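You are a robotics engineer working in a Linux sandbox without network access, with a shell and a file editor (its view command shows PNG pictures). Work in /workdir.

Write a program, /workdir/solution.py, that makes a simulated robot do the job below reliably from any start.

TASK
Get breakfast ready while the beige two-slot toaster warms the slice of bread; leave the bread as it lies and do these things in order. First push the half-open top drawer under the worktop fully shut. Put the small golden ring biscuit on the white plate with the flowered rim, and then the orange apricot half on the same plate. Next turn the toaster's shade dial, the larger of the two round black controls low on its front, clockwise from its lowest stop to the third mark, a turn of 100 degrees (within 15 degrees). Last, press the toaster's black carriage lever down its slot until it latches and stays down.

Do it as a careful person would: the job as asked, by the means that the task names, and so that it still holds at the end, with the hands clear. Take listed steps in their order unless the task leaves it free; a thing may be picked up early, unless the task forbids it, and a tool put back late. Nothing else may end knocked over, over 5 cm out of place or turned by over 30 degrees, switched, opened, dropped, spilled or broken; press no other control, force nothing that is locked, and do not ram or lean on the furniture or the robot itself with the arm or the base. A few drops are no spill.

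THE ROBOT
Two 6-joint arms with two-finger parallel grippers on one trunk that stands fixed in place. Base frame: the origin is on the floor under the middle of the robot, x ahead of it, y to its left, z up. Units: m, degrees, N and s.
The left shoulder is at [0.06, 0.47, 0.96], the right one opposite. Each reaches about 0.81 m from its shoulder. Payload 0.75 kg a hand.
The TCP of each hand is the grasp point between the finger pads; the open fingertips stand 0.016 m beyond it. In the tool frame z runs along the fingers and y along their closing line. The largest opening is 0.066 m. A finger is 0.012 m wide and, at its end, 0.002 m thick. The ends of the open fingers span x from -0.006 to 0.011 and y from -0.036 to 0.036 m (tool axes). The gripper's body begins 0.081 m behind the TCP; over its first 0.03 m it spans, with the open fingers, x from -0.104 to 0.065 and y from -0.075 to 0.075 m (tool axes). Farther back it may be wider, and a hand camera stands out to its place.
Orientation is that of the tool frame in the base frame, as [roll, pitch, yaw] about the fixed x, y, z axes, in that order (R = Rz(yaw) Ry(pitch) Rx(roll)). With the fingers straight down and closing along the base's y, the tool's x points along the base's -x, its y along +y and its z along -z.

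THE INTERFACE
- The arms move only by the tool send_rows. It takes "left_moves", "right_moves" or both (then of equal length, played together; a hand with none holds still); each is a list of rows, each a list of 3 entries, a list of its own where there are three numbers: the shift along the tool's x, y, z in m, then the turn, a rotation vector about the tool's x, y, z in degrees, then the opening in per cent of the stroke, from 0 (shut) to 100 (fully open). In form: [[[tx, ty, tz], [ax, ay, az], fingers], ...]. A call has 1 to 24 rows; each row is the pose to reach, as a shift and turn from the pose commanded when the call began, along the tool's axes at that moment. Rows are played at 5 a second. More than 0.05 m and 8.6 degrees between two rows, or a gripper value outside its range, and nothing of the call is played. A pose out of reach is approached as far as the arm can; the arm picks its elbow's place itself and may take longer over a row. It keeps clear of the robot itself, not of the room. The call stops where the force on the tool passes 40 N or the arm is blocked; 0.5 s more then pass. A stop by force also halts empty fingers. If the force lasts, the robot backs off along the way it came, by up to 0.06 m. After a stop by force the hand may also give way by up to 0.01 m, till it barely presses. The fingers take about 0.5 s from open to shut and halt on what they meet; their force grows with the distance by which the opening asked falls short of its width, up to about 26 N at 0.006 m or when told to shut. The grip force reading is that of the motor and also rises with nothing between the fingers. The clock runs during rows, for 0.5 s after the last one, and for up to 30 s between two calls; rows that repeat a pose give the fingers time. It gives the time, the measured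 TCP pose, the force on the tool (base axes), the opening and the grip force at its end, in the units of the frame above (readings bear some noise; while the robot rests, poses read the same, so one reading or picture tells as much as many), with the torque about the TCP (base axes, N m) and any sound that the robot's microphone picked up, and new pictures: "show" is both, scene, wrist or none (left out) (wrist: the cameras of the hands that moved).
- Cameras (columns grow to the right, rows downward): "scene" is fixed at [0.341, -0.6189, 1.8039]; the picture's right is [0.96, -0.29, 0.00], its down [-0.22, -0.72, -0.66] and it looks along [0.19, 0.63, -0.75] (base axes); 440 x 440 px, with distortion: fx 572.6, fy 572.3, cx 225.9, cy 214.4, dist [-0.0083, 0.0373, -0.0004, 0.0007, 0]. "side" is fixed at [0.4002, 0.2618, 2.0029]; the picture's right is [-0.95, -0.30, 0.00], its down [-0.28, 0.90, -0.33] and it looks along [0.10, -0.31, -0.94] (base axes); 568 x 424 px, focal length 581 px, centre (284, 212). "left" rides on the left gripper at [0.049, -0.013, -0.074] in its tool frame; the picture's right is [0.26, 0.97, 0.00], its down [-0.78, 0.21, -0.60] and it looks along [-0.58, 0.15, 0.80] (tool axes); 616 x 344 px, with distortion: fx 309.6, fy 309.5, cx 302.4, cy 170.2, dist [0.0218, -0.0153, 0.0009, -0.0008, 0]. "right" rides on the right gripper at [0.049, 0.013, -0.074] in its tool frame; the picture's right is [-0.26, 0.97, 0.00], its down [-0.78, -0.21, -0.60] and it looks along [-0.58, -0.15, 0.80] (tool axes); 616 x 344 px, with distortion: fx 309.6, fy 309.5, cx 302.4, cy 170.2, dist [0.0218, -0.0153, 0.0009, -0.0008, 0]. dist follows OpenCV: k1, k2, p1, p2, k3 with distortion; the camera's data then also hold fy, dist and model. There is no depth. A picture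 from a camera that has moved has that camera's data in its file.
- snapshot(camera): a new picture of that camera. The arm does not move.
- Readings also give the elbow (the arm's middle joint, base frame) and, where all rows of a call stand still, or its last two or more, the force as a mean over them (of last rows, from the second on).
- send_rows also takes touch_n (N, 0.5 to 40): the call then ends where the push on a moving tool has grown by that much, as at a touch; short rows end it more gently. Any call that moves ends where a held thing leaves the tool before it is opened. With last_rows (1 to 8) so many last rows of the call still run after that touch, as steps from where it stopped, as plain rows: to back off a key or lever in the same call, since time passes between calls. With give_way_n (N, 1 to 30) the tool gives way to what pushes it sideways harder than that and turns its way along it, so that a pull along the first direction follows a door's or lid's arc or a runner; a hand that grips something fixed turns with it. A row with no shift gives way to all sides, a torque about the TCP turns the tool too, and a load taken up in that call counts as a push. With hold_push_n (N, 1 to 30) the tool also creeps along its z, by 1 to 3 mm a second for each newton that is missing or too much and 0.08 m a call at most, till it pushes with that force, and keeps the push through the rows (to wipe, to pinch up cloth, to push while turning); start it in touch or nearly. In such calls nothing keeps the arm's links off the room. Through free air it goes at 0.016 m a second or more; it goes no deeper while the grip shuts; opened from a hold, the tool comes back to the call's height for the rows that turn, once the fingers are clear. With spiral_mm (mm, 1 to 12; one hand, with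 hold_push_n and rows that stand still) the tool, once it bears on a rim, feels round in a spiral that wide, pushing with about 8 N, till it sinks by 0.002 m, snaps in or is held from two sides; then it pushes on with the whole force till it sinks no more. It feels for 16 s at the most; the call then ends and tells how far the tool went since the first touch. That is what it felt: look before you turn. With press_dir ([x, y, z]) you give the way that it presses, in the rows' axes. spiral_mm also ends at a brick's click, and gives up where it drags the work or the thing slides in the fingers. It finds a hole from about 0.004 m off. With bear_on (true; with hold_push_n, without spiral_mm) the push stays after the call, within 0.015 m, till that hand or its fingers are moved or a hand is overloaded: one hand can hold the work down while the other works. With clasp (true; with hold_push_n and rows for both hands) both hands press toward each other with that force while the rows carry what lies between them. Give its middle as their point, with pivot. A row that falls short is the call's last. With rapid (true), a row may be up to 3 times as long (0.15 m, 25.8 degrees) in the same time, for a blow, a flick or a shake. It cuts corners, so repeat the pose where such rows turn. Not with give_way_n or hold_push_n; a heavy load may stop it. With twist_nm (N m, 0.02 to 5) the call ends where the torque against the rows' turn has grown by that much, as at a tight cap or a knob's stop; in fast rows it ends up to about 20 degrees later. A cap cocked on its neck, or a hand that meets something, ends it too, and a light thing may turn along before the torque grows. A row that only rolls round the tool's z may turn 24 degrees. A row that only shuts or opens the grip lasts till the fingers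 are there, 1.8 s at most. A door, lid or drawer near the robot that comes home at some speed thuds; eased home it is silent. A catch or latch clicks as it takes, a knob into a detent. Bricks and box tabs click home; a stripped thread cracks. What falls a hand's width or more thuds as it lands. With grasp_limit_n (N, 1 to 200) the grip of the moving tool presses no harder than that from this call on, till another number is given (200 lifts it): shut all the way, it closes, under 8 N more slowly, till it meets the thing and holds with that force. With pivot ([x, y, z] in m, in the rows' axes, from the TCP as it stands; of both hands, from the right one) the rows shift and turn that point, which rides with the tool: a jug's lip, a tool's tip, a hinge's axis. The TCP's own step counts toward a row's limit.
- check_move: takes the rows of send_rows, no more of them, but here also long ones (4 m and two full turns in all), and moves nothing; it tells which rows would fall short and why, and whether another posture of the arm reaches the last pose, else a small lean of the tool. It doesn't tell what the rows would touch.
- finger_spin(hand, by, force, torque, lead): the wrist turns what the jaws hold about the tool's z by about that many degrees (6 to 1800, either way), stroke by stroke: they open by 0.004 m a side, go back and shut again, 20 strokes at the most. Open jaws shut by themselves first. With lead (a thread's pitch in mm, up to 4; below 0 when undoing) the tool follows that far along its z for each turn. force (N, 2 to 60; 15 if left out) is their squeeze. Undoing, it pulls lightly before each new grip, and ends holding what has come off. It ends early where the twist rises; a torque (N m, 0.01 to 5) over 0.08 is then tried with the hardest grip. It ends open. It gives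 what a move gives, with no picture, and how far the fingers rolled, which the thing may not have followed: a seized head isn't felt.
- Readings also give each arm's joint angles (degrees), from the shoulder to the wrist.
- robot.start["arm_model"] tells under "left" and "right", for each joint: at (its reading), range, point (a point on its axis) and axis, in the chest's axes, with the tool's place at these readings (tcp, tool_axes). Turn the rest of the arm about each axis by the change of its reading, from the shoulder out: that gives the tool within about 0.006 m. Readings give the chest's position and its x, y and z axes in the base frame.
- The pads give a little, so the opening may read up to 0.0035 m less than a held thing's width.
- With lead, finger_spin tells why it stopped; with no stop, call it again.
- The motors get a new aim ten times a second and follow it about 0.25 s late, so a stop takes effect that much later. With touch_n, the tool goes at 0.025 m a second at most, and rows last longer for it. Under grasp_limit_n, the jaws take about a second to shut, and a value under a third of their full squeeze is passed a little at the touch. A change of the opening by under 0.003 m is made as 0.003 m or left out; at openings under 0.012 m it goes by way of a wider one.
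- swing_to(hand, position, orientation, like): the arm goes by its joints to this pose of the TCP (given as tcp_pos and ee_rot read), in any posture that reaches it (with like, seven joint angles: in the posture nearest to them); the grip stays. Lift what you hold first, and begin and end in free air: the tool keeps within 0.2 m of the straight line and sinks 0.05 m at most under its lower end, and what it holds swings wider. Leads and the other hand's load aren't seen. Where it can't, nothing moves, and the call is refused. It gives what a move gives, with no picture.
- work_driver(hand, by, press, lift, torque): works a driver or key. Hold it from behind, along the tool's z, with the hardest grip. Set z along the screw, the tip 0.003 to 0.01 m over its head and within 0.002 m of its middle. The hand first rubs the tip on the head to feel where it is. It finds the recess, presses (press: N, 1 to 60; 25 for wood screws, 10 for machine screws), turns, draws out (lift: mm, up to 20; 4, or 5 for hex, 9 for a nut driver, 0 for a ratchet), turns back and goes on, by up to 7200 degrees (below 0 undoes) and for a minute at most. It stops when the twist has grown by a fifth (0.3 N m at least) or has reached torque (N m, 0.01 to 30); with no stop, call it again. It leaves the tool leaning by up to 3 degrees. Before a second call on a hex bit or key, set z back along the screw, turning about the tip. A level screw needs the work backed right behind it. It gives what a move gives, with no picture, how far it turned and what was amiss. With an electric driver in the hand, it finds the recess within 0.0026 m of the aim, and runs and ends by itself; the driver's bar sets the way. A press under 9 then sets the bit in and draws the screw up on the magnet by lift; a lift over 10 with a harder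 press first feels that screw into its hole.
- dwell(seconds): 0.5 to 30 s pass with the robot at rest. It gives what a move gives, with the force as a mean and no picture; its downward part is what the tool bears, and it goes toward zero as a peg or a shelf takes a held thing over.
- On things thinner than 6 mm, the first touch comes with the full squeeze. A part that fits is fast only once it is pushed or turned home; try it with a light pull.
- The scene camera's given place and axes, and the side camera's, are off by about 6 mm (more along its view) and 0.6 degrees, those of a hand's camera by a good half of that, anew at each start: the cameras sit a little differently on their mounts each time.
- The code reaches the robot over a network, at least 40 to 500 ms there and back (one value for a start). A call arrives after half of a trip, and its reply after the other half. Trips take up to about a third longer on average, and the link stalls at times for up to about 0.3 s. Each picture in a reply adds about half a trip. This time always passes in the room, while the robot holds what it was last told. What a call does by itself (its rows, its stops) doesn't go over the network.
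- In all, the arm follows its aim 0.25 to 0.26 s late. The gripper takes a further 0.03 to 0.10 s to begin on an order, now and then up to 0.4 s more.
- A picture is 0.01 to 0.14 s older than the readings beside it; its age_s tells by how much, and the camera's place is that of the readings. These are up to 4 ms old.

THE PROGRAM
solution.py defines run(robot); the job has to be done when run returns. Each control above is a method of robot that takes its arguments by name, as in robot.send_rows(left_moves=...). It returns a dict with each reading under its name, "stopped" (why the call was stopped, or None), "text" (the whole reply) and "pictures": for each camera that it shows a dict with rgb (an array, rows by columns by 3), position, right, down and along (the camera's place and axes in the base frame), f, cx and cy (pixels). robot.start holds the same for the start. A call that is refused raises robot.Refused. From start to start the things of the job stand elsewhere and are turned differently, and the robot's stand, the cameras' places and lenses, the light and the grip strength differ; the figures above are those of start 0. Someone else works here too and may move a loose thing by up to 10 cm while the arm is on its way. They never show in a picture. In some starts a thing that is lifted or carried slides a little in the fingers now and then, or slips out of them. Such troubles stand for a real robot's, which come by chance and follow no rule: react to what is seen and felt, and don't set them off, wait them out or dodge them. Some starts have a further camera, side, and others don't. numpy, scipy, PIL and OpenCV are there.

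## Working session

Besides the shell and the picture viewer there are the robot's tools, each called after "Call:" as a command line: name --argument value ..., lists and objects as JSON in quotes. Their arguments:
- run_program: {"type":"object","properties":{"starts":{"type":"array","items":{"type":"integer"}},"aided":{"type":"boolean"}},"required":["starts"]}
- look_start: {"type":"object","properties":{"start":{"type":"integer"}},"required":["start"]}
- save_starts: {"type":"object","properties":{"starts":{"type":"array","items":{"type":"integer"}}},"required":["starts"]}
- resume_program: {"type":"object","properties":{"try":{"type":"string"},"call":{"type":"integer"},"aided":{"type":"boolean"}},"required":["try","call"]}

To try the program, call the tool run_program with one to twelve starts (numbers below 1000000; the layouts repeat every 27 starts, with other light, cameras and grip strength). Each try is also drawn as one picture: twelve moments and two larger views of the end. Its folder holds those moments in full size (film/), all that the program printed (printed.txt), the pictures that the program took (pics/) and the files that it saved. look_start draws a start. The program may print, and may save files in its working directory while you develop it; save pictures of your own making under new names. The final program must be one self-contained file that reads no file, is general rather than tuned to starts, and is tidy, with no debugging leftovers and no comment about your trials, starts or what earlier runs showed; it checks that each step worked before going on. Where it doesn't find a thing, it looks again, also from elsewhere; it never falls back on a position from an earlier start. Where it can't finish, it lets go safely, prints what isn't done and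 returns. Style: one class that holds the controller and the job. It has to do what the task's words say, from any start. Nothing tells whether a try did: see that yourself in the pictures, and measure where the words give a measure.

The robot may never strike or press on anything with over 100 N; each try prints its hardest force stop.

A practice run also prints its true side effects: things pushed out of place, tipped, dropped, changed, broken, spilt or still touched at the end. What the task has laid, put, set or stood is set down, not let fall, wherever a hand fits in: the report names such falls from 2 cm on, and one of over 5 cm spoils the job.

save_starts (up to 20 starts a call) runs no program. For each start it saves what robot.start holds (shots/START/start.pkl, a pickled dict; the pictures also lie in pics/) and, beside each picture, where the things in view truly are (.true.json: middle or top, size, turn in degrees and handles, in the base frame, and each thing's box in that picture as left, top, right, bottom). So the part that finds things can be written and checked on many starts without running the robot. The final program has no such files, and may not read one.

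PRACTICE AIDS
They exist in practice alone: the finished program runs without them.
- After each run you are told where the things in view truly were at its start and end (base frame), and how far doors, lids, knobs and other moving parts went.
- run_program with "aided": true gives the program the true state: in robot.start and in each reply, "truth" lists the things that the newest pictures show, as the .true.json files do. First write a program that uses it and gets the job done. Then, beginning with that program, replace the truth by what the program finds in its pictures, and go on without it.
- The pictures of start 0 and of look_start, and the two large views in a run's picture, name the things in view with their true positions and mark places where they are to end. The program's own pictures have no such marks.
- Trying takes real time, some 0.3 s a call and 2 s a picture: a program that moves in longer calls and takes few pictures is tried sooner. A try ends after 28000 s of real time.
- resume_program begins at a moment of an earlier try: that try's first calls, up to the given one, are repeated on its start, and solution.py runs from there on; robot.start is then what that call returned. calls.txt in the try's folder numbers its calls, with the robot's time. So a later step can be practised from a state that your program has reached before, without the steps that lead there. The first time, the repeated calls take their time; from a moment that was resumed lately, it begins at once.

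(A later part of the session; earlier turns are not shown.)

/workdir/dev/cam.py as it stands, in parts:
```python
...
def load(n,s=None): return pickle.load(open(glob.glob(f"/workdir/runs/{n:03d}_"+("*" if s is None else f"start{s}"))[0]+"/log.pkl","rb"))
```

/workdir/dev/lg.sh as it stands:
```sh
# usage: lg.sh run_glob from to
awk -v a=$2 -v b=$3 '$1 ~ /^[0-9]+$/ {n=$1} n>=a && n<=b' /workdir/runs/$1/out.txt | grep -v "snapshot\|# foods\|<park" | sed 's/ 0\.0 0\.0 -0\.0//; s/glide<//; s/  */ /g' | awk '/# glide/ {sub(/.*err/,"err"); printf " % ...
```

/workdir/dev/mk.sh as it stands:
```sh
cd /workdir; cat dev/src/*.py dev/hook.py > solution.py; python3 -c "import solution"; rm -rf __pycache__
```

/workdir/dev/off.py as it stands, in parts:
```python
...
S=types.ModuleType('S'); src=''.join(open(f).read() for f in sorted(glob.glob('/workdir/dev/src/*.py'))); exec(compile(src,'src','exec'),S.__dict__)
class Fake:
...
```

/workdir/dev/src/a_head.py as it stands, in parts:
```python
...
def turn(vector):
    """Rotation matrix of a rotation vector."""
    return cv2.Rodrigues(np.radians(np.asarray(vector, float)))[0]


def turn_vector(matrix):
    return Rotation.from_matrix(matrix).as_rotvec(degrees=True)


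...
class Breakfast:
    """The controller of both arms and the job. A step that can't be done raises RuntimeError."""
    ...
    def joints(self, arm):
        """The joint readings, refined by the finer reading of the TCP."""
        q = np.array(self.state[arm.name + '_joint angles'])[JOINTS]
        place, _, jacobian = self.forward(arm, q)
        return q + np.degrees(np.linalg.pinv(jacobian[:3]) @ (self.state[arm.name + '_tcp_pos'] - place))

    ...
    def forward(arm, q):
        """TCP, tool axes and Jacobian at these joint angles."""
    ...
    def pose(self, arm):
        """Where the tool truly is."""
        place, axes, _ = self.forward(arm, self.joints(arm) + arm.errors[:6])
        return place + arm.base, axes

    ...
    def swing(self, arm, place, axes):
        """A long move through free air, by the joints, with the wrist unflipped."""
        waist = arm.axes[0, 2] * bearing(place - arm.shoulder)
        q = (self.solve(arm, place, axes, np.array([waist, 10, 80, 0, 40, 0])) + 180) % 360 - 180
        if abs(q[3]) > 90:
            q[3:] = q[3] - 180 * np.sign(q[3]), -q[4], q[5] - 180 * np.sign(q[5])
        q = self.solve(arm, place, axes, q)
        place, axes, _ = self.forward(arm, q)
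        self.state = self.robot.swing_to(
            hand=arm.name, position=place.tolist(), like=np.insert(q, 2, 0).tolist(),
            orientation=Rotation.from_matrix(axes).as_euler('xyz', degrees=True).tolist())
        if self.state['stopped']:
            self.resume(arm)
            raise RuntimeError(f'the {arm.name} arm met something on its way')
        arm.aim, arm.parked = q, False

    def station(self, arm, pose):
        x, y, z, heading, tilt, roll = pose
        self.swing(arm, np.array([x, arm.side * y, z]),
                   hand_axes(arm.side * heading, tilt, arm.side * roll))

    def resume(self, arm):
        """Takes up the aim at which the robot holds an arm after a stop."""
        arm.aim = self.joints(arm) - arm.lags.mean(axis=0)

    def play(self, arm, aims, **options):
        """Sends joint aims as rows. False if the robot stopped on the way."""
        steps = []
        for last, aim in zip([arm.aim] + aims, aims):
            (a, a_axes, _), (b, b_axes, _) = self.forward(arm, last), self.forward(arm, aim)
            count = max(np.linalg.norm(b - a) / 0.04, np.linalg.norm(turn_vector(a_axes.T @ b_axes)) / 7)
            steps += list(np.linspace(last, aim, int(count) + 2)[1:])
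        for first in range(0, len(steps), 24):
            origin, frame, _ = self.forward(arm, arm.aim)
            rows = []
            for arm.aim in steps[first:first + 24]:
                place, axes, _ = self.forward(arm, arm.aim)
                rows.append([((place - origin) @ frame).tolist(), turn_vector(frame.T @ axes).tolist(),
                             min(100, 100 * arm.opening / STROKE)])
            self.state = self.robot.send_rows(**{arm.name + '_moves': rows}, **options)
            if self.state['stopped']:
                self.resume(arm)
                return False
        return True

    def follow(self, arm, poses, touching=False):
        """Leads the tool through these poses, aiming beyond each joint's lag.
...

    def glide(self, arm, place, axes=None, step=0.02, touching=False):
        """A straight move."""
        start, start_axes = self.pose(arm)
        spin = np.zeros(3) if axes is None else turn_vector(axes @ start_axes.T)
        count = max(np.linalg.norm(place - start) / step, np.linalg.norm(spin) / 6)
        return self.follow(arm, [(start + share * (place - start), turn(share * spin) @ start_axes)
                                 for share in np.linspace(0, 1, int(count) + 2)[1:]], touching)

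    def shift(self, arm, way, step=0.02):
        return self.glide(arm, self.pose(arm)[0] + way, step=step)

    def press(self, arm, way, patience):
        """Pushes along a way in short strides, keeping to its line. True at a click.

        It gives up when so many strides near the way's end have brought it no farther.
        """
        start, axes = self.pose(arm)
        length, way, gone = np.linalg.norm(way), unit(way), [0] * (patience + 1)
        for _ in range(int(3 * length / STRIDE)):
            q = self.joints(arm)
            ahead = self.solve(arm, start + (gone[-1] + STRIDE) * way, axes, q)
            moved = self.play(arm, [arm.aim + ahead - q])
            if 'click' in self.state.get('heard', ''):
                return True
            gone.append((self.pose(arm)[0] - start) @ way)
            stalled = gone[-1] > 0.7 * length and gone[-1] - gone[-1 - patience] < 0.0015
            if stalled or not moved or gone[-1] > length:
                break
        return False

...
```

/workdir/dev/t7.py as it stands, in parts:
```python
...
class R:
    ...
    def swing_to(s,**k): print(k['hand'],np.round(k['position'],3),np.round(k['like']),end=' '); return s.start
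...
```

```bash
cd /workdir; ls dev; cat dev/off.py; cat dev/t29.py; ls runs | tr '\n' ' '; for r in 017_start0 018_start3 018_start4; do sh dev/lg.sh $r 0 2000 120 | grep "press_lever" | awk '{printf "%s\n",$0}' | head -22; echo; done
```

```text
D.pkl
a.png
ba.py
ba_4_0_right.pkl
ba_4_7_right.pkl
ba_4_9_right.pkl
cal.py
cam.py
e1.py
e2.py
e3.py
e4.py
e5.py
e6.py
e7.py
exp1.py
hook.py
kin.py
lg.sh
lib0.py
lib1.py
m_scene_0.png
m_scene_1.png
m_scene_2.png
m_side_0.png
m_side_1.png
m_side_2.png
mk.sh
mont.py
off.py
plot.py
show.py
src
summ.py
t1.py
t10.py
t11.py
t12.py
t13.py
t14.py
t15.py
t16.py
t17.py
t18.py
t19.py
t2.py
t20.py
t21.py
t22.py
t23.py
t24.py
t25.py
t26.py
t27.py
t28.py
t29.py
t3.py
t30.py
t31.py
t32.py
t33.py
t34.py
t35.py
t36.py
t37.py
t4.py
t5.py
t6.py
t7.py
t8.py
t9.py
z.py
import sys,glob,pickle,os,types,time,numpy as np,cv2
sys.path.insert(0,'/workdir/dev')
np.set_printoptions(suppress=True,linewidth=200)
S=types.ModuleType('S'); src=''.join(open(f).read() for f in sorted(glob.glob('/workdir/dev/src/*.py'))); exec(compile(src,'src','exec'),S.__dict__)
class Fake:
    Refused=Exception
    def __init__(s,L): s.L=L; s.start=L[0][2]; s.i=0
    def snapshot(s,camera): return s.L[s.i][2]
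    def dwell(s,seconds): return s.job.state
def runs(*ns): return [d for n in ns for d in sorted(glob.glob(f'/workdir/runs/{n:03d}_*'))]
def mounted(a,v): return S.Record(**{**vars(v),'place':a.mount[0],'axes':a.mount[1]})
def open_run(d,refit=False):
    L=pickle.load(open(d+'/log.pkl','rb')); F=Fake(L); j=F.job=S.Breakfast(F); V={'left':[],'right':[],'fixed':[]}
    for i,(name,kw,rep,info) in enumerate(L):
        F.i=i
        if name=='snapshot':
            c=kw['camera']
            v=j.look(getattr(j,c)) if c in V else j.snapshot(c); v.i=i; v.tags=info[0]; v.truth={t['name']:t for t in rep.get('truth',[])}; V[c if c in V else 'fixed'].append(v)
        elif 'left_joint angles' in rep: j.state=rep
    for a in j.arms:
        sv=[v for v in V[a.name] if 'calibrate' in v.tags]
        if not sv: continue
        if refit: a.ok=j.fit_errors(a,sv)
        else:
            a.errors=L[-1][3][1][a.name][0]; a.base=(L[-1][3][1][a.name]+(np.zeros(3),))[2]
            a.free=j.between_fingers(mounted(a,sv[0]),np.max([v.raw.max(axis=2) for v in sv],axis=0))
        a.survey=a.views=sv
        for v in V[a.name]: v.place,v.axes=j.camera_pose(a,v,a.errors); v.free=a.free
    T={t['name']:t for t in L[0][2].get('truth',[])}
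    return j,V,T,L
from off import *
d=sys.argv[1]
d=glob.glob('/workdir/runs/'+d)[0]
L=pickle.load(open(d+'/log.pkl','rb')); last={}; lastaim={}
for i,(name,kw,rep,info) in enumerate(L):
    if name in('snapshot',): continue
    for h in('left','right'):
        q=np.array(rep[h+'_joint angles'])[S.JOINTS]
        if info is not None and h==sys.argv[2] and (h+'_moves' in kw or (name=='dwell' and np.abs(q-last[h]).max()>.05)) and int(sys.argv[3])<=i<=int(sys.argv[4]):
            aim=info[1][h][1]; dq=q-last[h]
            print('%3d %-14s'%(i,'<'.join(t[:6] for t in info[0] if t!='glide')[:14]),' '.join('%6.1f|%5.2f'%(a,b) for a,b in zip(dq,q-aim)),q[[1,2,4]].round(),len(kw.get(h+'_moves',[])))
        last[h]=q
003_start0 004_start0 004_start7 004_start9 005_start7 005_start9 006_start9 007_start0 007_start1 007_start2 007_start3 007_start4 007_start5 007_start6 007_start7 007_start8 007_start9 008_start10 008_start11 008_start13 008_start17 008_start20 008_start8 009_start13 010_start10 010_start11 010_start14 010_start17 010_start20 010_start8 011_start0 012_start0 013_start0 014_start0 015_start0 016_start0 017_start0 018_start1 018_start2 018_start3 018_start4 281 r look_at<front_view<sight_toaster<press_lever [ 575. -200. 1043.4] tilt 42.7 F [ 3. 2. -7.] w 0.0659 0.0 0.0 100.4 
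284 r look_at<front_view<sight_toaster<press_lever [ 561. -167.6 1037.5] tilt 42.1 F [-17. -12. -6.] w 0.0659 0.0 0.0 10
287 r look_at<front_view<sight_toaster<press_lever [ 555.4 -131.7 1036.4] tilt 41.9 F [-12. -13. -4.] w 0.0659 0.1 0.0 1
290 r look_at<front_view<sight_paddle<press_lever [ 548.2 -142.4 1029.3] tilt 42.2 F [18. 17. 4.] w 0.0659 0.1 0.0 100.4
293 r swing<press_lever [ 594.8 -118.6 1074.1] tilt 58.7 F [-4. -4. -6.] w 0.0659 0.1 0.0 100.4 -0.0
294 r fingers<press_lever [ 595. -118.7 1074.2] tilt 58.8 F [-2. -2. -6.] w 0.0659 0.0 0.0 100.4 -0.0
295 r fingers<press_lever [ 595.1 -119.2 1076.2] tilt 59.0 F [-1. -2. -4.] w 0.0 20.4 0.0 100.4 -0.0
296 r press_lever [ 673.7 -120.8 1102.8] tilt 61.7 F [-27. -17. -11.] w 0.0 20.7 0.0 100.4 -0.0 err [-0.9 0.8 -2.8]
297 r press<press_lever [ 674.3 -119.4 1098.4] tilt 61.8 F [9. 6. 8.] w 0.0 19.7 0.0 100.4 -0.0
298 r press<press_lever [ 674.9 -120.1 1087.2] tilt 62.2 F [24. 15. 13.] w 0.0 20.0 0.0 100.4 0.0036
299 r press<press_lever [ 674.4 -121.7 1084.3] tilt 62.0 F [22. 14. 11.] w 0.0 20.0 0.0 100.4 0.0069
300 r press<press_lever [ 672.9 -120.6 1079.4] tilt 61.5 F [23. 16. 13.] w 0.0 19.7 0.0 100.3 0.0109
301 r press<press_lever [ 673.1 -120.7 1075.5] tilt 62.1 F [23. 14. 14.] w 0.0 20.6 0.0 100.3 0.0152
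302 r press<press_lever [ 673.2 -120.5 1072.7] tilt 62.0 F [20. 13. 14.] w 0.0 20.1 0.0 100.3 0.0173
303 r press<press_lever [ 672.9 -120.4 1074.3] tilt 62.4 F [15. 9. 14.] w 0.0 20.7 0.0 100.3 0.0172
304 r press<press_lever [ 671.6 -118.4 1069.5] tilt 61.9 F [13. 9. 15.] w 0.0 20.3 0.0 100.2 0.0213
305 r press<press_lever [ 672. -119. 1064.5] tilt 61.8 F [14. 10. 16.] w 0.0 20.8 0.0 100.2 0.0263
306 r press<press_lever [ 673.7 -120.6 1059.9] tilt 62.0 F [-4. -2. 9.] w 0.0 20.4 0.0 100.2 0.0309
307 r press<press_lever [ 674. -122. 1055.7] tilt 62.0 F [15. 10. 16.] w 0.0 20.4 0.0 100.2 0.0352
308 r press<press_lever [ 673.6 -120.6 1052.4] tilt 62.0 F [ 2. 2. 13.] w 0.0 20.6 0.0 100.2 0.0384
309 r press<press_lever [ 673.3 -120.2 1046.7] tilt 61.8 F [15. 10. 19.] w 0.0 20.3 0.0 100.2 0.0439
310 r press<press_lever [ 673.2 -120.6 1041.7] tilt 61.9 F [16. 11. 20.] w 0.0 20.2 0.0 100.2 0.0495

284 r look_at<front_view<sight_toaster<press_lever [ 575.8 -199.9 1041.8] tilt 43.0 F [ 3. 2. -6.] w 0.0659 0.1 0.0001 9
287 r look_at<front_view<sight_toaster<press_lever [ 561.3 -168. 1034. ] tilt 42.0 F [-16. -14. -6.] w 0.0659 0.0 0.0001
290 r look_at<front_view<sight_toaster<press_lever [ 554.9 -132.4 1034.5] tilt 42.0 F [-17. -18. -8.] w 0.0659 0.0 0.000
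293 r look_at<front_view<sight_paddle<press_lever [ 549.7 -143.6 1027.9] tilt 42.1 F [18. 18. 4.] w 0.0659 0.0 0.0001 99
296 r swing<press_lever [ 596.1 -120.1 1072.9] tilt 59.0 F [ 5. 5. -0.] w 0.0659 0.1 0.0001 99.6 -0.0
297 r fingers<press_lever [ 596.5 -119.8 1073.7] tilt 59.3 F [-1. -1. -6.] w 0.0659 0.0 0.0001 99.6 -0.0
298 r fingers<press_lever [ 596.5 -120.1 1074.7] tilt 59.1 F [-5. -4. -7.] w 0.0 2.8 0.0001 99.6 -0.0
299 r press_lever [ 674.6 -121.6 1099.2] tilt 61.6 F [-26. -19. -10.] w 0.0 2.9 0.0001 99.6 -0.0 err [ 0.1 0. -2.6]
300 r press<press_lever [ 676. -122. 1097.2] tilt 62.0 F [7. 6. 9.] w 0.0 2.4 0.0001 99.6 -0.0
301 r press<press_lever [ 676.7 -121.6 1086. ] tilt 61.7 F [9. 6. 7.] w 0.0 2.6 0.0001 99.6 -0.0
302 r press<press_lever [ 676.7 -122.4 1077.4] tilt 61.7 F [23. 17. 11.] w 0.0 3.5 0.0001 99.7 0.01
303 r press<press_lever [ 675.7 -123. 1072.5] tilt 61.7 F [22. 16. 11.] w 0.0 2.5 0.0001 99.7 0.0137
304 r press<press_lever [ 674.2 -122.3 1068.3] tilt 61.8 F [22. 15. 11.] w 0.0 2.7 0.0001 99.7 0.0183
305 r press<press_lever [ 673.8 -120.7 1065.8] tilt 62.0 F [19. 14. 12.] w 0.0 3.2 0.0001 99.7 0.021
306 r press<press_lever [ 674.1 -121.7 1060.2] tilt 62.1 F [12. 10. 8.] w 0.0 2.6 0.0001 99.8 0.0266
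307 r press<press_lever [ 674.1 -122.1 1060. ] tilt 62.0 F [1. 1. 7.] w 0.0 2.8 0.0001 99.8 0.0267
308 r press<press_lever [ 674.4 -123. 1058.5] tilt 62.0 F [12. 9. 14.] w 0.0 2.4 0.0001 99.8 0.0285
309 r press<press_lever [ 673.6 -121.7 1056.1] tilt 61.8 F [-1. -1. 10.] w 0.0 3.0 0.0001 99.8 0.0306
310 r press<press_lever [ 674.1 -121.2 1052.4] tilt 61.8 F [ 5. 4. 13.] w 0.0 2.5 0.0001 99.8 0.0342
311 r press<press_lever [ 675.2 -122.1 1046.6] tilt 62.0 F [ 9. 8. 15.] w 0.0 3.2 0.0001 99.8 0.0396
312 r press<press_lever [ 675.5 -123.1 1042.9] tilt 62.1 F [ 9. 7. 16.] w 0.0 2.7 0.0001 99.8 0.0439
313 r press<press_lever [ 674.8 -122.7 1037.3] tilt 61.8 F [ 8. 9. 18.] w 0.0 3.0 0.0001 99.9 0.0491

268 r look_at<front_view<sight_toaster<press_lever [ 575.3 -203.2 1036.3] tilt 42.4 F [ 0. 1. -9.] w 0.0659 0.1 0.0 100.
271 r look_at<front_view<sight_toaster<press_lever [ 562.5 -170.5 1034.6] tilt 42.4 F [-14. -12. -5.] w 0.0659 0.1 0.0 1
274 r look_at<front_view<sight_toaster<press_lever [ 555.8 -133.5 1033.1] tilt 42.2 F [-16. -15. -6.] w 0.0659 0.1 0.0 1
277 r look_at<front_view<sight_paddle<press_lever [ 550.1 -144.8 1023.7] tilt 41.9 F [16. 17. 2.] w 0.0659 0.0 0.0 100.2
280 r swing<press_lever [ 598.1 -121.9 1068.4] tilt 58.7 F [ 2. 2. -3.] w 0.0659 0.1 0.0 100.2 -0.0
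281 r fingers<press_lever [ 599. -122.5 1070.5] tilt 59.1 F [ 5. 1. -3.] w 0.0659 0.1 0.0 100.2 -0.0
282 r fingers<press_lever [ 599. -122.8 1070.8] tilt 59.0 F [8. 7. 1.] w 0.0 18.1 0.0 100.2 -0.0
283 r press_lever [ 676.5 -126. 1098.5] tilt 61.6 F [-25. -16. -9.] w 0.0 18.5 0.0 100.2 -0.0 err [-0.5 -1.4 -1.7]
284 r press<press_lever [ 677.5 -125.1 1097.1] tilt 62.0 F [5. 3. 7.] w 0.0 19.0 0.0 100.2 -0.0
285 r press<press_lever [ 678.4 -124.5 1086.1] tilt 61.8 F [18. 14. 11.] w 0.0 18.5 0.0 100.2 0.0019
286 r press<press_lever [ 676.3 -126.8 1077.9] tilt 61.5 F [21. 14. 11.] w 0.0 18.6 0.0 100.1 0.0096
287 r press<press_lever [ 676.7 -126.6 1073.1] tilt 61.9 F [21. 15. 11.] w 0.0 18.7 0.0 100.1 0.0141
288 r press<press_lever [ 676.1 -126.7 1069. ] tilt 62.3 F [19. 14. 11.] w 0.0 18.4 0.0 100.1 0.0185
289 r press<press_lever [ 675.2 -124.9 1063.9] tilt 62.1 F [19. 14. 12.] w 0.0 18.4 0.0 100.1 0.0226
290 r press<press_lever [ 675.3 -125.4 1064.2] tilt 62.1 F [13. 11. 12.] w 0.0 18.8 0.0 100.1 0.0231
291 r press<press_lever [ 675.8 -126.4 1060.8] tilt 62.2 F [12. 9. 13.] w 0.0 19.1 0.0 100.1 0.0259
292 r press<press_lever [ 675.6 -126.3 1058.9] tilt 62.1 F [ 8. 6. 13.] w 0.0 18.3 0.0 100.1 0.0278
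293 r press<press_lever [ 676.2 -126.6 1056.8] tilt 62.0 F [-2. -2. 10.] w 0.0 18.3 0.0 100.1 0.03
294 r press<press_lever [ 676.3 -125.2 1053.1] tilt 61.9 F [ 8. 5. 16.] w 0.0 18.5 0.0 100.1 0.0341
295 r press<press_lever [ 676.2 -125. 1047.8] tilt 61.9 F [ 9. 6. 16.] w 0.0 18.6 0.0 100.1 0.0395
296 r press<press_lever [ 675.6 -123.8 1040. ] tilt 61.9 F [12. 10. 17.] w 0.0 18.4 0.0 100.1 0.0476
297 r press<press_lever [ 676. -125.4 1035.3] tilt 62.0 F [13. 10. 17.] w 0.0 18.4 0.0 100.1 0.0519
```

```bash
cd /workdir/dev; cat > t38.py <<'E'
from off import *
ds=sorted(glob.glob('/workdir/runs/00[78]_*')+glob.glob('/workdir/runs/01[078]_*'))
for d in ds:
    try: L=pickle.load(open(d+'/log.pkl','rb'))
    except Exception as e: continue
    j=S.Breakfast(Fake(L))
    for a in j.arms:
        T=[];E=[]
        for name,kw,rep,info in L:
            if name=='snapshot' or not (kw.get('hand')==a.name or a.name+'_moves' in kw): continue
            if info and 'press' in info[0]: continue
            q=np.array(rep[a.name+'_joint angles'])[S.JOINTS]
            if q[2]<60: continue
            _,_,J=j.forward(a,q)
            T.append(J.T@np.r_[rep[a.name+'_force'],rep[a.name+'_torque']])
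        T=np.array(T)
        if len(T)>5: print(d[-11:],a.name[0],len(T),np.percentile(T,5,axis=0).round(2),np.percentile(T,95,axis=0).round(2))
E
python3 t38.py
```

```text
Traceback (most recent call last):
  File "/workdir/dev/t38.py", line 6, in <module>
    j=S.Breakfast(Fake(L))
  File "src", line 98, in __init__
  File "src", line 106, in new_arm
TypeError: 'NoneType' object is not subscriptable
```

```bash
cd /workdir/dev; sed -i 's/^    j=S.Breakfast(Fake(L))/    try: j=S.Breakfast(Fake(L))\n    except Exception: print(d,"skip"); continue/' t38.py; python3 t38.py
```

```text
/workdir/runs/007_start0 skip
/workdir/runs/007_start1 skip
/workdir/runs/007_start2 skip
/workdir/runs/007_start3 skip
/workdir/runs/007_start4 skip
/workdir/runs/007_start5 skip
/workdir/runs/007_start6 skip
/workdir/runs/007_start7 skip
/workdir/runs/007_start8 skip
/workdir/runs/007_start9 skip
010_start10 l 11 [-0.35 -2.24 -5.87 -0.08 -4.06 -0.05] [0.56 1.97 4.92 0.41 2.53 0.02]
010_start10 r 14 [-2.85 -0.55 -5.39 -0.15 -4.01 -0.06] [0.53 1.51 4.65 0.51 3.6  0.03]
010_start11 l 10 [-0.61 -3.06 -6.02 -0.19 -3.9  -0.08] [0.61 2.53 5.04 0.46 2.78 0.02]
010_start11 r 13 [-1.81 -0.94 -6.15 -0.17 -4.11 -0.08] [0.56 4.1  5.44 0.76 3.62 0.05]
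010_start14 l 11 [-0.53 -1.99 -5.14 -0.12 -3.59 -0.05] [0.83 2.33 3.99 0.37 2.27 0.05]
010_start14 r 13 [-2.4  -1.01 -5.3  -0.16 -3.48 -0.05] [0.93 1.88 4.87 0.64 3.76 0.07]
010_start17 l 10 [-0.68 -2.18 -5.39 -0.19 -3.69 -0.05] [0.62 1.95 4.57 0.27 2.59 0.08]
010_start17 r 13 [-2.02 -0.5  -5.19 -0.09 -3.7  -0.07] [1.13 2.75 4.34 0.65 3.14 0.06]
010_start20 l 11 [-0.62 -2.12 -6.15 -0.12 -4.39 -0.04] [0.74 1.76 4.43 0.43 2.43 0.05]
010_start20 r 14 [-2.91 -1.26 -6.5  -0.16 -4.71 -0.05] [0.77 1.77 5.28 0.56 4.15 0.05]
/010_start8 l 11 [-0.39 -2.91 -6.52 -0.06 -4.75 -0.06] [1.2  2.15 4.99 0.49 2.79 0.03]
/010_start8 r 13 [-1.37 -0.67 -5.24 -0.14 -3.58 -0.05] [1.11 3.59 4.56 0.68 3.01 0.07]
/017_start0 l 19 [-0.75 -1.51 -5.92 -0.08 -4.08 -0.04] [0.67 2.91 4.31 0.37 2.04 0.08]
/017_start0 r 61 [-2.15 -1.84 -5.62 -0.56 -4.17 -0.06] [1.67 4.17 5.41 0.73 3.44 0.09]
/018_start1 l 22 [-0.56 -2.86 -5.56 -0.13 -3.58 -0.07] [0.73 4.35 4.88 0.35 2.85 0.08]
/018_start1 r 86 [-2.63 -2.07 -4.86 -0.43 -3.33 -0.09] [1.47 4.25 4.82 0.6  3.24 0.11]
/018_start2 l 23 [-0.76 -2.92 -6.71 -0.15 -4.72 -0.07] [0.65 3.34 5.74 0.44 2.53 0.06]
/018_start2 r 25 [-0.76 -2.5  -5.52 -0.48 -3.97 -0.04] [0.6  4.43 4.35 0.63 2.8  0.08]
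/018_start3 l 17 [-0.87 -1.3  -5.9  -0.23 -4.31 -0.07] [0.9  3.43 4.82 0.44 2.42 0.08]
/018_start3 r 83 [-2.58 -2.06 -5.79 -0.55 -4.09 -0.09] [2.47 4.14 5.99 0.89 3.67 0.12]
/018_start4 l 28 [-0.83 -3.09 -6.16 -0.21 -4.06 -0.08] [0.9  4.41 6.38 0.29 4.45 0.04]
/018_start4 r 80 [-2.04 -2.08 -5.49 -0.51 -4.08 -0.08] [2.18 4.11 5.32 0.68 3.32 0.12]
```

```bash
cd /workdir/dev; python3 t29.py 018_start2 left 111 128; echo; python3 t29.py 018_start2 left 148 158; echo;  python3 t29.py 018_start2 left 175 180; echo; python3 t29.py 018_start2 left 306 314; echo; python3 t29.py 018_start2 left 325 352
```

```text
111 pick              0.0|-0.14   13.9| 0.64  -21.3| 0.46    0.6| 0.01    7.2| 0.23   -0.8|-0.16 [51. 39. 54.] 6
112 pick              0.0|-0.16   -0.3| 0.37    3.3|-0.07   -0.3| 0.17   -3.7| 0.00    0.2|-0.45 [50. 42. 51.] 5
113 finger<pick       0.1| 0.13   -0.1| 2.14    0.0| 0.49    0.0| 0.07    0.0| 0.33    0.0| 0.08 [50. 42. 51.] 1
114 finger<pick      -0.1| 0.03    0.0| 2.14   -0.2| 0.29   -0.2|-0.13   -0.3| 0.03    0.0| 0.08 [50. 42. 50.] 1
115 width<finger<p    0.0| 0.03    0.0| 2.14    0.1| 0.39    0.0|-0.13    0.0| 0.03    0.0| 0.08 [50. 42. 50.] 1
116 carry             0.0| 0.03    0.4| 0.61   -7.3| 0.41    0.0|-0.15    7.0| 0.36    0.0| 0.11 [51. 35. 57.] 5
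117 width<carry       0.0| 0.03    0.1| 0.71   -0.1| 0.31    0.0|-0.15    0.0| 0.36    0.0| 0.11 [51. 35. 57.] 1
118 carry             1.3|-11.91   -1.1| 1.33    2.3|-0.20    0.3|-0.13   -0.9|-0.54   -0.3|-0.76 [50. 37. 56.] 12
119 finger<let_go    -0.1|-0.05    0.1| 2.37   -0.5|-0.09   -0.1|-0.02   -0.3| 0.11    0.0| 0.08 [50. 37. 56.] 1
120 finger<let_go     0.0|-0.05    0.0| 2.37    0.1| 0.01   -0.2|-0.22    0.0| 0.11    0.0| 0.08 [50. 37. 56.] 1
121 shift<let_go      0.0|-0.05    0.6| 1.02   -7.8| 1.55    0.1|-0.14    8.0|-0.54    0.0| 0.11 [50. 29. 64.] 6
122 shift<park        0.0|-0.09   -4.9|22.80   10.0|-26.17   -0.1|-0.19   -3.8| 7.95    0.1| 0.12 [46. 39. 60.] 6
123 finger<park       0.0| 0.08    0.7| 3.04   -1.6|-1.09    0.0| 0.08    0.8| 1.10    0.0| 0.08 [46. 37. 61.] 1
124 finger<park       0.0| 0.08    0.0| 3.04   -0.1|-1.19    0.0| 0.08    0.0| 1.10    0.0| 0.08 [46. 37. 61.] 1

148 carry             0.0| 0.00    0.5| 0.60   -7.5| 0.61    0.1| 0.03    6.9|-0.03   -0.4|-0.25 [51. 34. 58.] 5
149 width<carry       0.0| 0.00    0.0| 0.60    0.0| 0.61    0.0| 0.03    0.0|-0.03    0.0|-0.25 [51. 34. 58.] 1
150 carry             1.5|-10.45   -0.5| 1.97    1.2|-1.32    0.0|-0.35   -0.2|-0.02    0.2|-0.10 [50. 35. 58.] 11
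151 finger<let_go     0.0| 0.06    0.0| 2.28   -0.4| 0.19   -0.1|-0.04    0.1| 0.33    0.0| 0.12 [50. 35. 58.] 1
152 finger<let_go    -0.1|-0.04    0.0| 2.28    0.2| 0.39    0.0|-0.04   -0.4|-0.07   -0.1| 0.02 [50. 35. 57.] 1
153 shift<let_go      0.0|-0.05    0.9| 0.84   -8.7| 1.63    0.0|-0.05    8.3|-0.69   -0.2|-0.14 [51. 26. 66.] 6
154 shift<park        0.0|-0.11   -4.5|23.99    9.2|-28.25    0.0| 0.02   -3.4| 8.92    0.0|-0.30 [47. 36. 62.] 6
155 finger<park       0.0| 0.04    0.1| 2.33   -0.2| 0.53   -0.1|-0.04   -0.5|-0.29    0.1| 0.22 [47. 36. 62.] 1
156 finger<park       0.0| 0.04    0.0| 2.33    0.4| 0.93    0.0|-0.04   -0.3|-0.59    0.0| 0.22 [47. 36. 61.] 1

175 pick              1.8|-0.23   15.1| 1.15  -24.1|-0.64   -2.7| 0.02    8.4| 0.91    4.7|-0.27 [55. 31. 62.] 6
176 pick              0.0|-0.29   -0.3| 3.66    1.9|-3.25    0.6|-0.28   -1.4| 3.22   -0.7| 0.36 [54. 33. 60.] 6
177 shift<park       -3.6| 0.28  -22.0| 3.42   33.2| 0.06    4.3|-0.25   -9.5|-0.10   -8.1| 0.31 [32. 66. 51.] 6

306 carry             0.0|-0.03   -0.2| 3.43   -5.8| 0.15    4.5| 0.64    6.2| 0.69   -4.9|-0.47 [61. 28. 33.] 5
307 width<carry       0.0|-0.03    0.0| 3.43   -0.1| 0.05    0.0| 0.64    0.0| 0.69    0.0|-0.47 [61. 28. 33.] 1
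308 carry            -0.8|14.13   -1.5| 1.19    3.1| 6.10    1.3|-18.13   -0.5|-13.12   -1.1|21.34 [60. 31. 32.] 12
309 finger<let_go     0.1| 0.17    0.0| 2.42   -1.5|-1.14   -0.1| 0.06    0.2| 0.54   -0.2|-0.22 [60. 30. 32.] 1
310 finger<let_go     0.0| 0.17    0.0| 2.42    0.0|-1.14    0.0| 0.06    0.1| 0.64   -0.1|-0.32 [60. 30. 32.] 1
311 shift<let_go      0.4| 0.12   -2.9| 3.89   -1.7|-0.54    0.9|-0.70    3.9|-0.19   -1.6| 0.34 [57. 28. 36.] 6
312 shift<park        0.3|-1.73   -4.6|23.84    9.4|-29.78   -2.3| 9.15   -3.2| 9.01    2.8|-10.63 [52. 37. 33.] 6
313 finger<park       0.0| 0.03    0.0| 2.37   -0.1| 0.21    0.0| 0.15   -0.4|-0.09    0.1| 0.08 [52. 37. 33.] 1
314 finger<park      -0.1|-0.07    0.0| 2.37    0.0| 0.21    0.1| 0.25    0.0|-0.09   -0.3|-0.22 [52. 37. 33.] 1

325 look_a<sight_    -7.9| 0.22   -0.5| 2.75   -2.7|-0.50    4.0|-0.11    0.1| 0.55   -8.1| 0.05 [50. 25. 75.] 5
326 look<look_a<si   -0.1| 0.12    0.0| 2.75    0.0|-0.50    0.0|-0.11    0.0| 0.55    0.0| 0.05 [50. 25. 75.] 0
330 pick              3.2|-6.34   -1.9|-5.27   11.6| 0.71   -7.5|22.06  -15.4|14.27   12.1|-28.70 [48. 36. 59.] 7
331 look<pick         0.0|-0.01    0.0| 1.77    1.6| 1.59    0.0| 0.07   -0.7|-0.48    0.0|-0.11 [48. 38. 59.] 0
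333 pick              5.2|-0.43   12.5|-0.93   -3.0| 3.24  -38.6|-0.20  -27.4|-0.64   42.8| 0.40 [61. 35. 31.] 9
334 pick              0.2|-0.28    0.7|-1.01    0.9| 2.70   -3.0|-0.87   -1.3|-0.51    3.4| 1.02 [61. 36. 30.] 5
335 finger<pick      -0.1|-0.07   -0.8| 1.41    1.6| 1.86   -0.9|-0.84   -0.8|-0.65    0.5| 0.59 [61. 37. 29.] 1
336 finger<pick      -0.2|-0.27   -0.3| 1.11    0.8| 2.66   -0.8|-1.64   -0.3|-0.95    1.1| 1.69 [60. 38. 29.] 1
337 width<finger<p    0.0|-0.27   -0.1| 1.01    0.1| 2.76    0.1|-1.54   -0.1|-1.05    0.0| 1.69 [60. 38. 29.] 1
338 carry             0.1|-0.17   -1.9| 2.38   -1.7| 2.53    5.8|-0.19    3.1|-0.49   -6.6| 0.41 [58. 37. 32.] 5
339 width<carry       0.0|-0.17   -0.1| 2.28    0.0| 2.53    0.0|-0.19    0.0|-0.49    0.0| 0.41 [58. 37. 32.] 1
340 carry           -18.3|-0.11    0.6|-0.54   -8.9| 2.84   44.1| 0.28   10.0|-1.06  -51.4|-0.51 [59. 28. 42.] 12
341 width<carry       0.0|-0.11    0.0|-0.54    0.1| 2.94    0.0| 0.28   -0.1|-1.16    0.0|-0.51 [59. 28. 42.] 1
344 put               0.1|-0.32    0.4|-0.03    3.6| 1.13   -0.5| 0.28   -3.7|-0.12    0.7|-0.34 [59. 31. 38.] 6
345 finger<let_go     0.0|-0.02   -0.5| 1.46    1.2| 1.78   -0.1| 0.07   -1.3|-1.24   -0.1|-0.09 [59. 33. 37.] 1
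346 finger<let_go     0.0|-0.02   -0.1| 1.36   -1.1| 0.68    0.0| 0.07    1.3| 0.06   -0.1|-0.19 [59. 32. 38.] 1
347 shift<let_go      0.1| 0.08   -2.1| 3.77   -2.3| 0.19    0.0| 0.06    5.7| 0.55    0.1|-0.07 [56. 29. 44.] 6
348 shift<park       -0.1|-0.05   -3.6|24.70    4.8|-34.26   -0.1| 0.05   -1.9|11.83    0.1|-0.28 [53. 34. 42.] 6
349 finger<park       0.1| 0.01    0.1| 2.16   -0.3| 0.18    0.0| 0.16    0.0| 0.22    0.0| 0.01 [53. 34. 42.] 1
350 finger<park      -0.1|-0.09    0.0| 2.16    0.0| 0.18    0.0| 0.16    0.0| 0.22    0.0| 0.01 [53. 34. 42.] 1
352 shift<park<cle    0.2| 0.09  -21.5| 3.86   32.7| 0.19    0.1| 0.49  -11.2|-1.19    0.0|-0.41 [28. 71. 35.] 6
```

```bash
cd /workdir; ls shots/17 shots/17/pics; python3 - <<'E'
import json,glob
for s in (17,20,14,5,2,13):
    f=glob.glob(f'/workdir/shots/{s}/**/*scene*.true.json',recursive=True)[0]
    T=json.load(open(f)); T=T if isinstance(T,list) else T.get('things',T)
    if s==17:
        for t in T: print({k:v for k,v in t.items() if k in('name','centre','size','turn','top')})
    else: print(s,[(t['name'][:8],t.get('centre'),t.get('turn')) for t in T if 'tong' in t['name'] or 'biscuit' in t['name']])
E
```

```text
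shots/17:
pics
start.pkl

shots/17/pics:
000_left.json
000_left.png
000_left.true.json
000_right.json
000_right.png
000_right.true.json
000_scene.json
000_scene.png
000_scene.true.json
000_side.json
000_side.png
000_side.true.json
{'name': 'top right sink run drawer', 'centre': [0.732, -0.206, 0.778]}
{'name': 'ring biscuit', 'centre': [0.716, 0.329, 0.915], 'size': [0.039, 0.045, 0.011]}
{'name': 'floral plate', 'centre': [0.66, 0.1, 0.92], 'size': [0.2, 0.2, 0.021]}
{'name': 'apricot half', 'centre': [0.637, -0.138, 0.918], 'size': [0.041, 0.035, 0.017]}
{'name': 'toaster browning dial', 'centre': [0.692, -0.15, 0.948]}
{'name': 'toaster lever', 'centre': [0.801, -0.12, 1.036]}
{'name': 'tongs', 'centre': [0.635, 0.506, 0.925], 'size': [0.269, 0.045, 0.03]}
20 [('ring bis', [0.684, 0.327, 0.915], None), ('tongs', [0.635, 0.506, 0.925], None)]
14 [('ring bis', [0.606, 0.32, 0.915], None), ('tongs', [0.635, 0.506, 0.925], None)]
5 [('ring bis', [0.73, 0.248, 0.915], None), ('tongs', [0.635, 0.506, 0.925], None)]
2 [('ring bis', [0.722, 0.274, 0.915], None), ('tongs', [0.635, 0.506, 0.925], None)]
13 [('ring bis', [0.724, 0.292, 0.915], None), ('tongs', [0.635, 0.506, 0.925], None)]
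```

View /workdir/start0/pics/000_side.png

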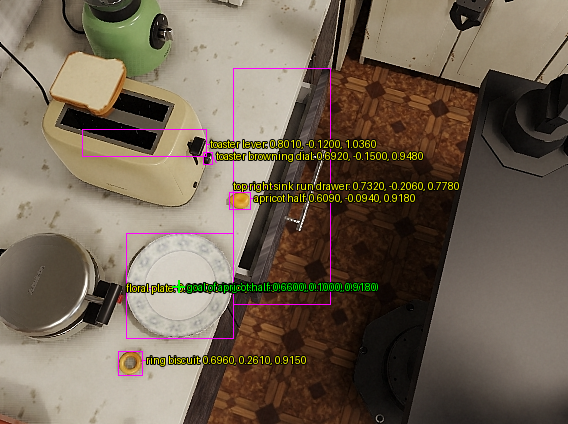

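```bash
cd /workdir; cp -r dev/src dev/src_v18; python3 - <<'E'
import re
p='dev/src/a_head.py'; s=open(p).read()
old=s[s.index('        place, axes, _ = self.forward(arm, q)\n        self.state = self.robot.swing_to('):s.index('    def station(')]
new='''        place, axes, _ = self.forward(arm, q)
        orientation = Rotation.from_matrix(axes).as_euler('xyz', degrees=True)

        def move():
            self.state = self.robot.swing_to(
                hand=arm.name, position=place.tolist(), orientation=orientation.tolist(),
                like=np.insert(q, 2, 0).tolist())
            arm.aim, arm.parked = q, False
            return self.unstopped(arm)

        if not self.insist(arm, move):
            raise RuntimeError(f'the {arm.name} arm met something on its way')

'''
s=s.replace(old,new)
old=s[s.index('    def resume('):s.index('    def play(')]
new='''    def unstopped(self, arm):
        """Whether the last move ran to its end. If not, the robot now aims where the arm is."""
        if self.state['stopped']:
            arm.aim = self.joints(arm)
        return not self.state['stopped']

    def insist(self, arm, move):
        """Repeats a move that is stopped by force, for as long as it gains ground.

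        Near full stretch, the joints' friction alone can read as enough force for a stop.
        """
        idle = 0
        for _ in range(16):
            before = self.pose(arm)[0]
            if move():
                return True
            idle += np.linalg.norm(self.pose(arm)[0] - before) < 0.004
            if idle > 2 or 'passed its limit' not in self.state['stopped']:
                break
        return False

'''
s=s.replace(old,new)
s=s.replace('''            if self.state['stopped']:
                self.resume(arm)
                return False
''','''            if not self.unstopped(arm):
                return False
''')
old=s[s.index('    def glide('):s.index('    def shift(')]
new='''    def glide(self, arm, place, axes=None, step=0.02, touching=False):
        """A straight move. False if it was stopped short."""
        axes = self.pose(arm)[1] if axes is None else axes

        def move():
            start, start_axes = self.pose(arm)
            spin = turn_vector(axes @ start_axes.T)
            count = max(np.linalg.norm(place - start) / step, np.linalg.norm(spin) / 6)
            return self.follow(arm, [(start + share * (place - start), turn(share * spin) @ start_axes)
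                                     for share in np.linspace(0, 1, int(count) + 2)[1:]], touching)

        return self.insist(arm, move) or np.linalg.norm(place - self.pose(arm)[0]) < 0.008

'''
s=s.replace(old,new)
s=s.replace('''            moved = self.play(arm, [arm.aim + ahead - q])
''','''            stops += not self.play(arm, [arm.aim + ahead - q])
''').replace('''            if stalled or not moved or gone[-1] > length:''','''            if stalled or stops > 2 * patience or gone[-1] > length:''').replace('''        start, axes = self.pose(arm)
        length, way, gone''','''        (start, axes), stops = self.pose(arm), 0
        length, way, gone''')
open(p,'w').write(s)
E
sh dev/mk.sh
```

```text
(no output)
```

Call:
run_program --starts '[2,20]' --aided true

```text
start 2: the program ran to its end; ended at 364 s after 330 calls; force stops 15, the hardest at 40 N; side effects: ring biscuit was let fall 2 cm into its place; picture: runs/019_start2/film.png
truly, at the start (base frame, m): top right sink run drawer middle [0.732, -0.206, 0.778], slid to 0.09 (shut 0.0, open 0.475); ring biscuit middle [0.722, 0.274, 0.915], turned 103.0 degrees; floral plate middle [0.66, 0.1, 0.92], turned 90.0 degrees; apricot half middle [0.627, -0.11, 0.918], turned -158.0 degrees; toaster browning dial middle [0.692, -0.15, 0.948], turned to 0.0 degrees (shut 0.0, open 250.0); toaster lever middle [0.801, -0.12, 1.036], slid to -0.0 (shut 0.0, open 0.076); tongs middle [0.635, 0.506, 0.925], turned 90.0 degrees
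truly, at the end (base frame, m): top right sink run drawer middle [0.822, -0.206, 0.778], slid to 0.0001 (shut 0.0, open 0.475); ring biscuit middle [0.661, 0.133, 0.92], turned 90.0 degrees; floral plate middle [0.66, 0.1, 0.92], turned 90.0 degrees; apricot half middle [0.684, 0.062, 0.923], turned -149.0 degrees; toaster browning dial middle [0.692, -0.151, 0.948], turned to 100.2 degrees (shut 0.0, open 250.0); toaster lever middle [0.801, -0.12, 0.961], slid to 0.0754 (shut 0.0, open 0.076); tongs middle [0.635, 0.506, 0.925], turned 90.0 degrees
truly, parts that move: top right sink run drawer slides from 0 (shut) to 475 (open) mm: 90 at the start, 0.1 to 90 on the way, 0.1 at the end; toaster browning dial turns from 0 (shut) to 250 (open) degrees: 0 at the start, 0 to 101.8 on the way, 100.2 at the end; toaster lever slides from 0 (shut) to 76 (open) mm: -0 at the start, -0 to 76 on the way, 75.4 at the end; right hot plate heat dial turns from 210 (shut) to 0 (open) degrees: 210 at the start, 210 to 210 on the way, 210 at the end; waffle iron switch slides from 0 (shut) to 14 (open) mm: -0 at the start, -0 to -0 on the way, -0 at the end; toaster cancel button slides from 0 (shut) to 2 (open) mm: -0 at the start, -0 to -0 on the way, -0 at the end; waffle iron lid turns from 0 (shut) to 102 (open) degrees: -0 at the start, -0 to -0 on the way, -0 at the end; blender speed dial turns from 0 (shut) to 120 (open) degrees: 0 at the start, 0 to 0 on the way, 0 at the end
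Breakfast is ready.

start 20: the program ran to its end; ended at 372 s after 285 calls; force stops 1, the hardest at 40 N; side effects: apricot half was let fall 3 cm into its place; picture: runs/019_start20/film.png
truly, at the start (base frame, m): top right sink run drawer middle [0.732, -0.206, 0.778], slid to 0.09 (shut 0.0, open 0.475); ring biscuit middle [0.684, 0.327, 0.915], turned -80.0 degrees; floral plate middle [0.655, 0.118, 0.92], turned 0.0 degrees; apricot half middle [0.596, -0.088, 0.918], turned 48.0 degrees; toaster browning dial middle [0.692, -0.15, 0.948], turned to 0.0 degrees (shut 0.0, open 250.0); toaster lever middle [0.801, -0.12, 1.036], slid to -0.0 (shut 0.0, open 0.076); tongs middle [0.635, 0.506, 0.925], turned 90.0 degrees
truly, at the end (base frame, m): top right sink run drawer middle [0.822, -0.206, 0.778], slid to 0.0 (shut 0.0, open 0.475); ring biscuit middle [0.639, 0.144, 0.92], turned -97.0 degrees; floral plate middle [0.655, 0.118, 0.92], turned 0.0 degrees; apricot half middle [0.645, 0.089, 0.923], turned 61.0 degrees; toaster browning dial middle [0.692, -0.15, 0.948], turned to 100.1 degrees (shut 0.0, open 250.0); toaster lever middle [0.801, -0.12, 0.961], slid to 0.0754 (shut 0.0, open 0.076); tongs middle [0.635, 0.506, 0.925], turned 90.0 degrees
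truly, parts that move: top right sink run drawer slides from 0 (shut) to 475 (open) mm: 90 at the start, 0 to 90 on the way, 0 at the end; toaster browning dial turns from 0 (shut) to 250 (open) degrees: 0 at the start, 0 to 103.8 on the way, 100.1 at the end; toaster lever slides from 0 (shut) to 76 (open) mm: -0 at the start, -0 to 76 on the way, 75.4 at the end; right hot plate heat dial turns from 210 (shut) to 0 (open) degrees: 210 at the start, 210 to 210 on the way, 210 at the end; waffle iron switch slides from 0 (shut) to 14 (open) mm: -0 at the start, -0 to -0 on the way, -0 at the end; waffle iron lid turns from 0 (shut) to 102 (open) degrees: -0 at the start, -0 to -0 on the way, -0 at the end; toaster cancel button slides from 0 (shut) to 2 (open) mm: -0 at the start, -0 to -0 on the way, -0 at the end; blender speed dial turns from 0 (shut) to 120 (open) degrees: 0 at the start, 0 to 0 on the way, 0 at the end
Breakfast is ready.
```

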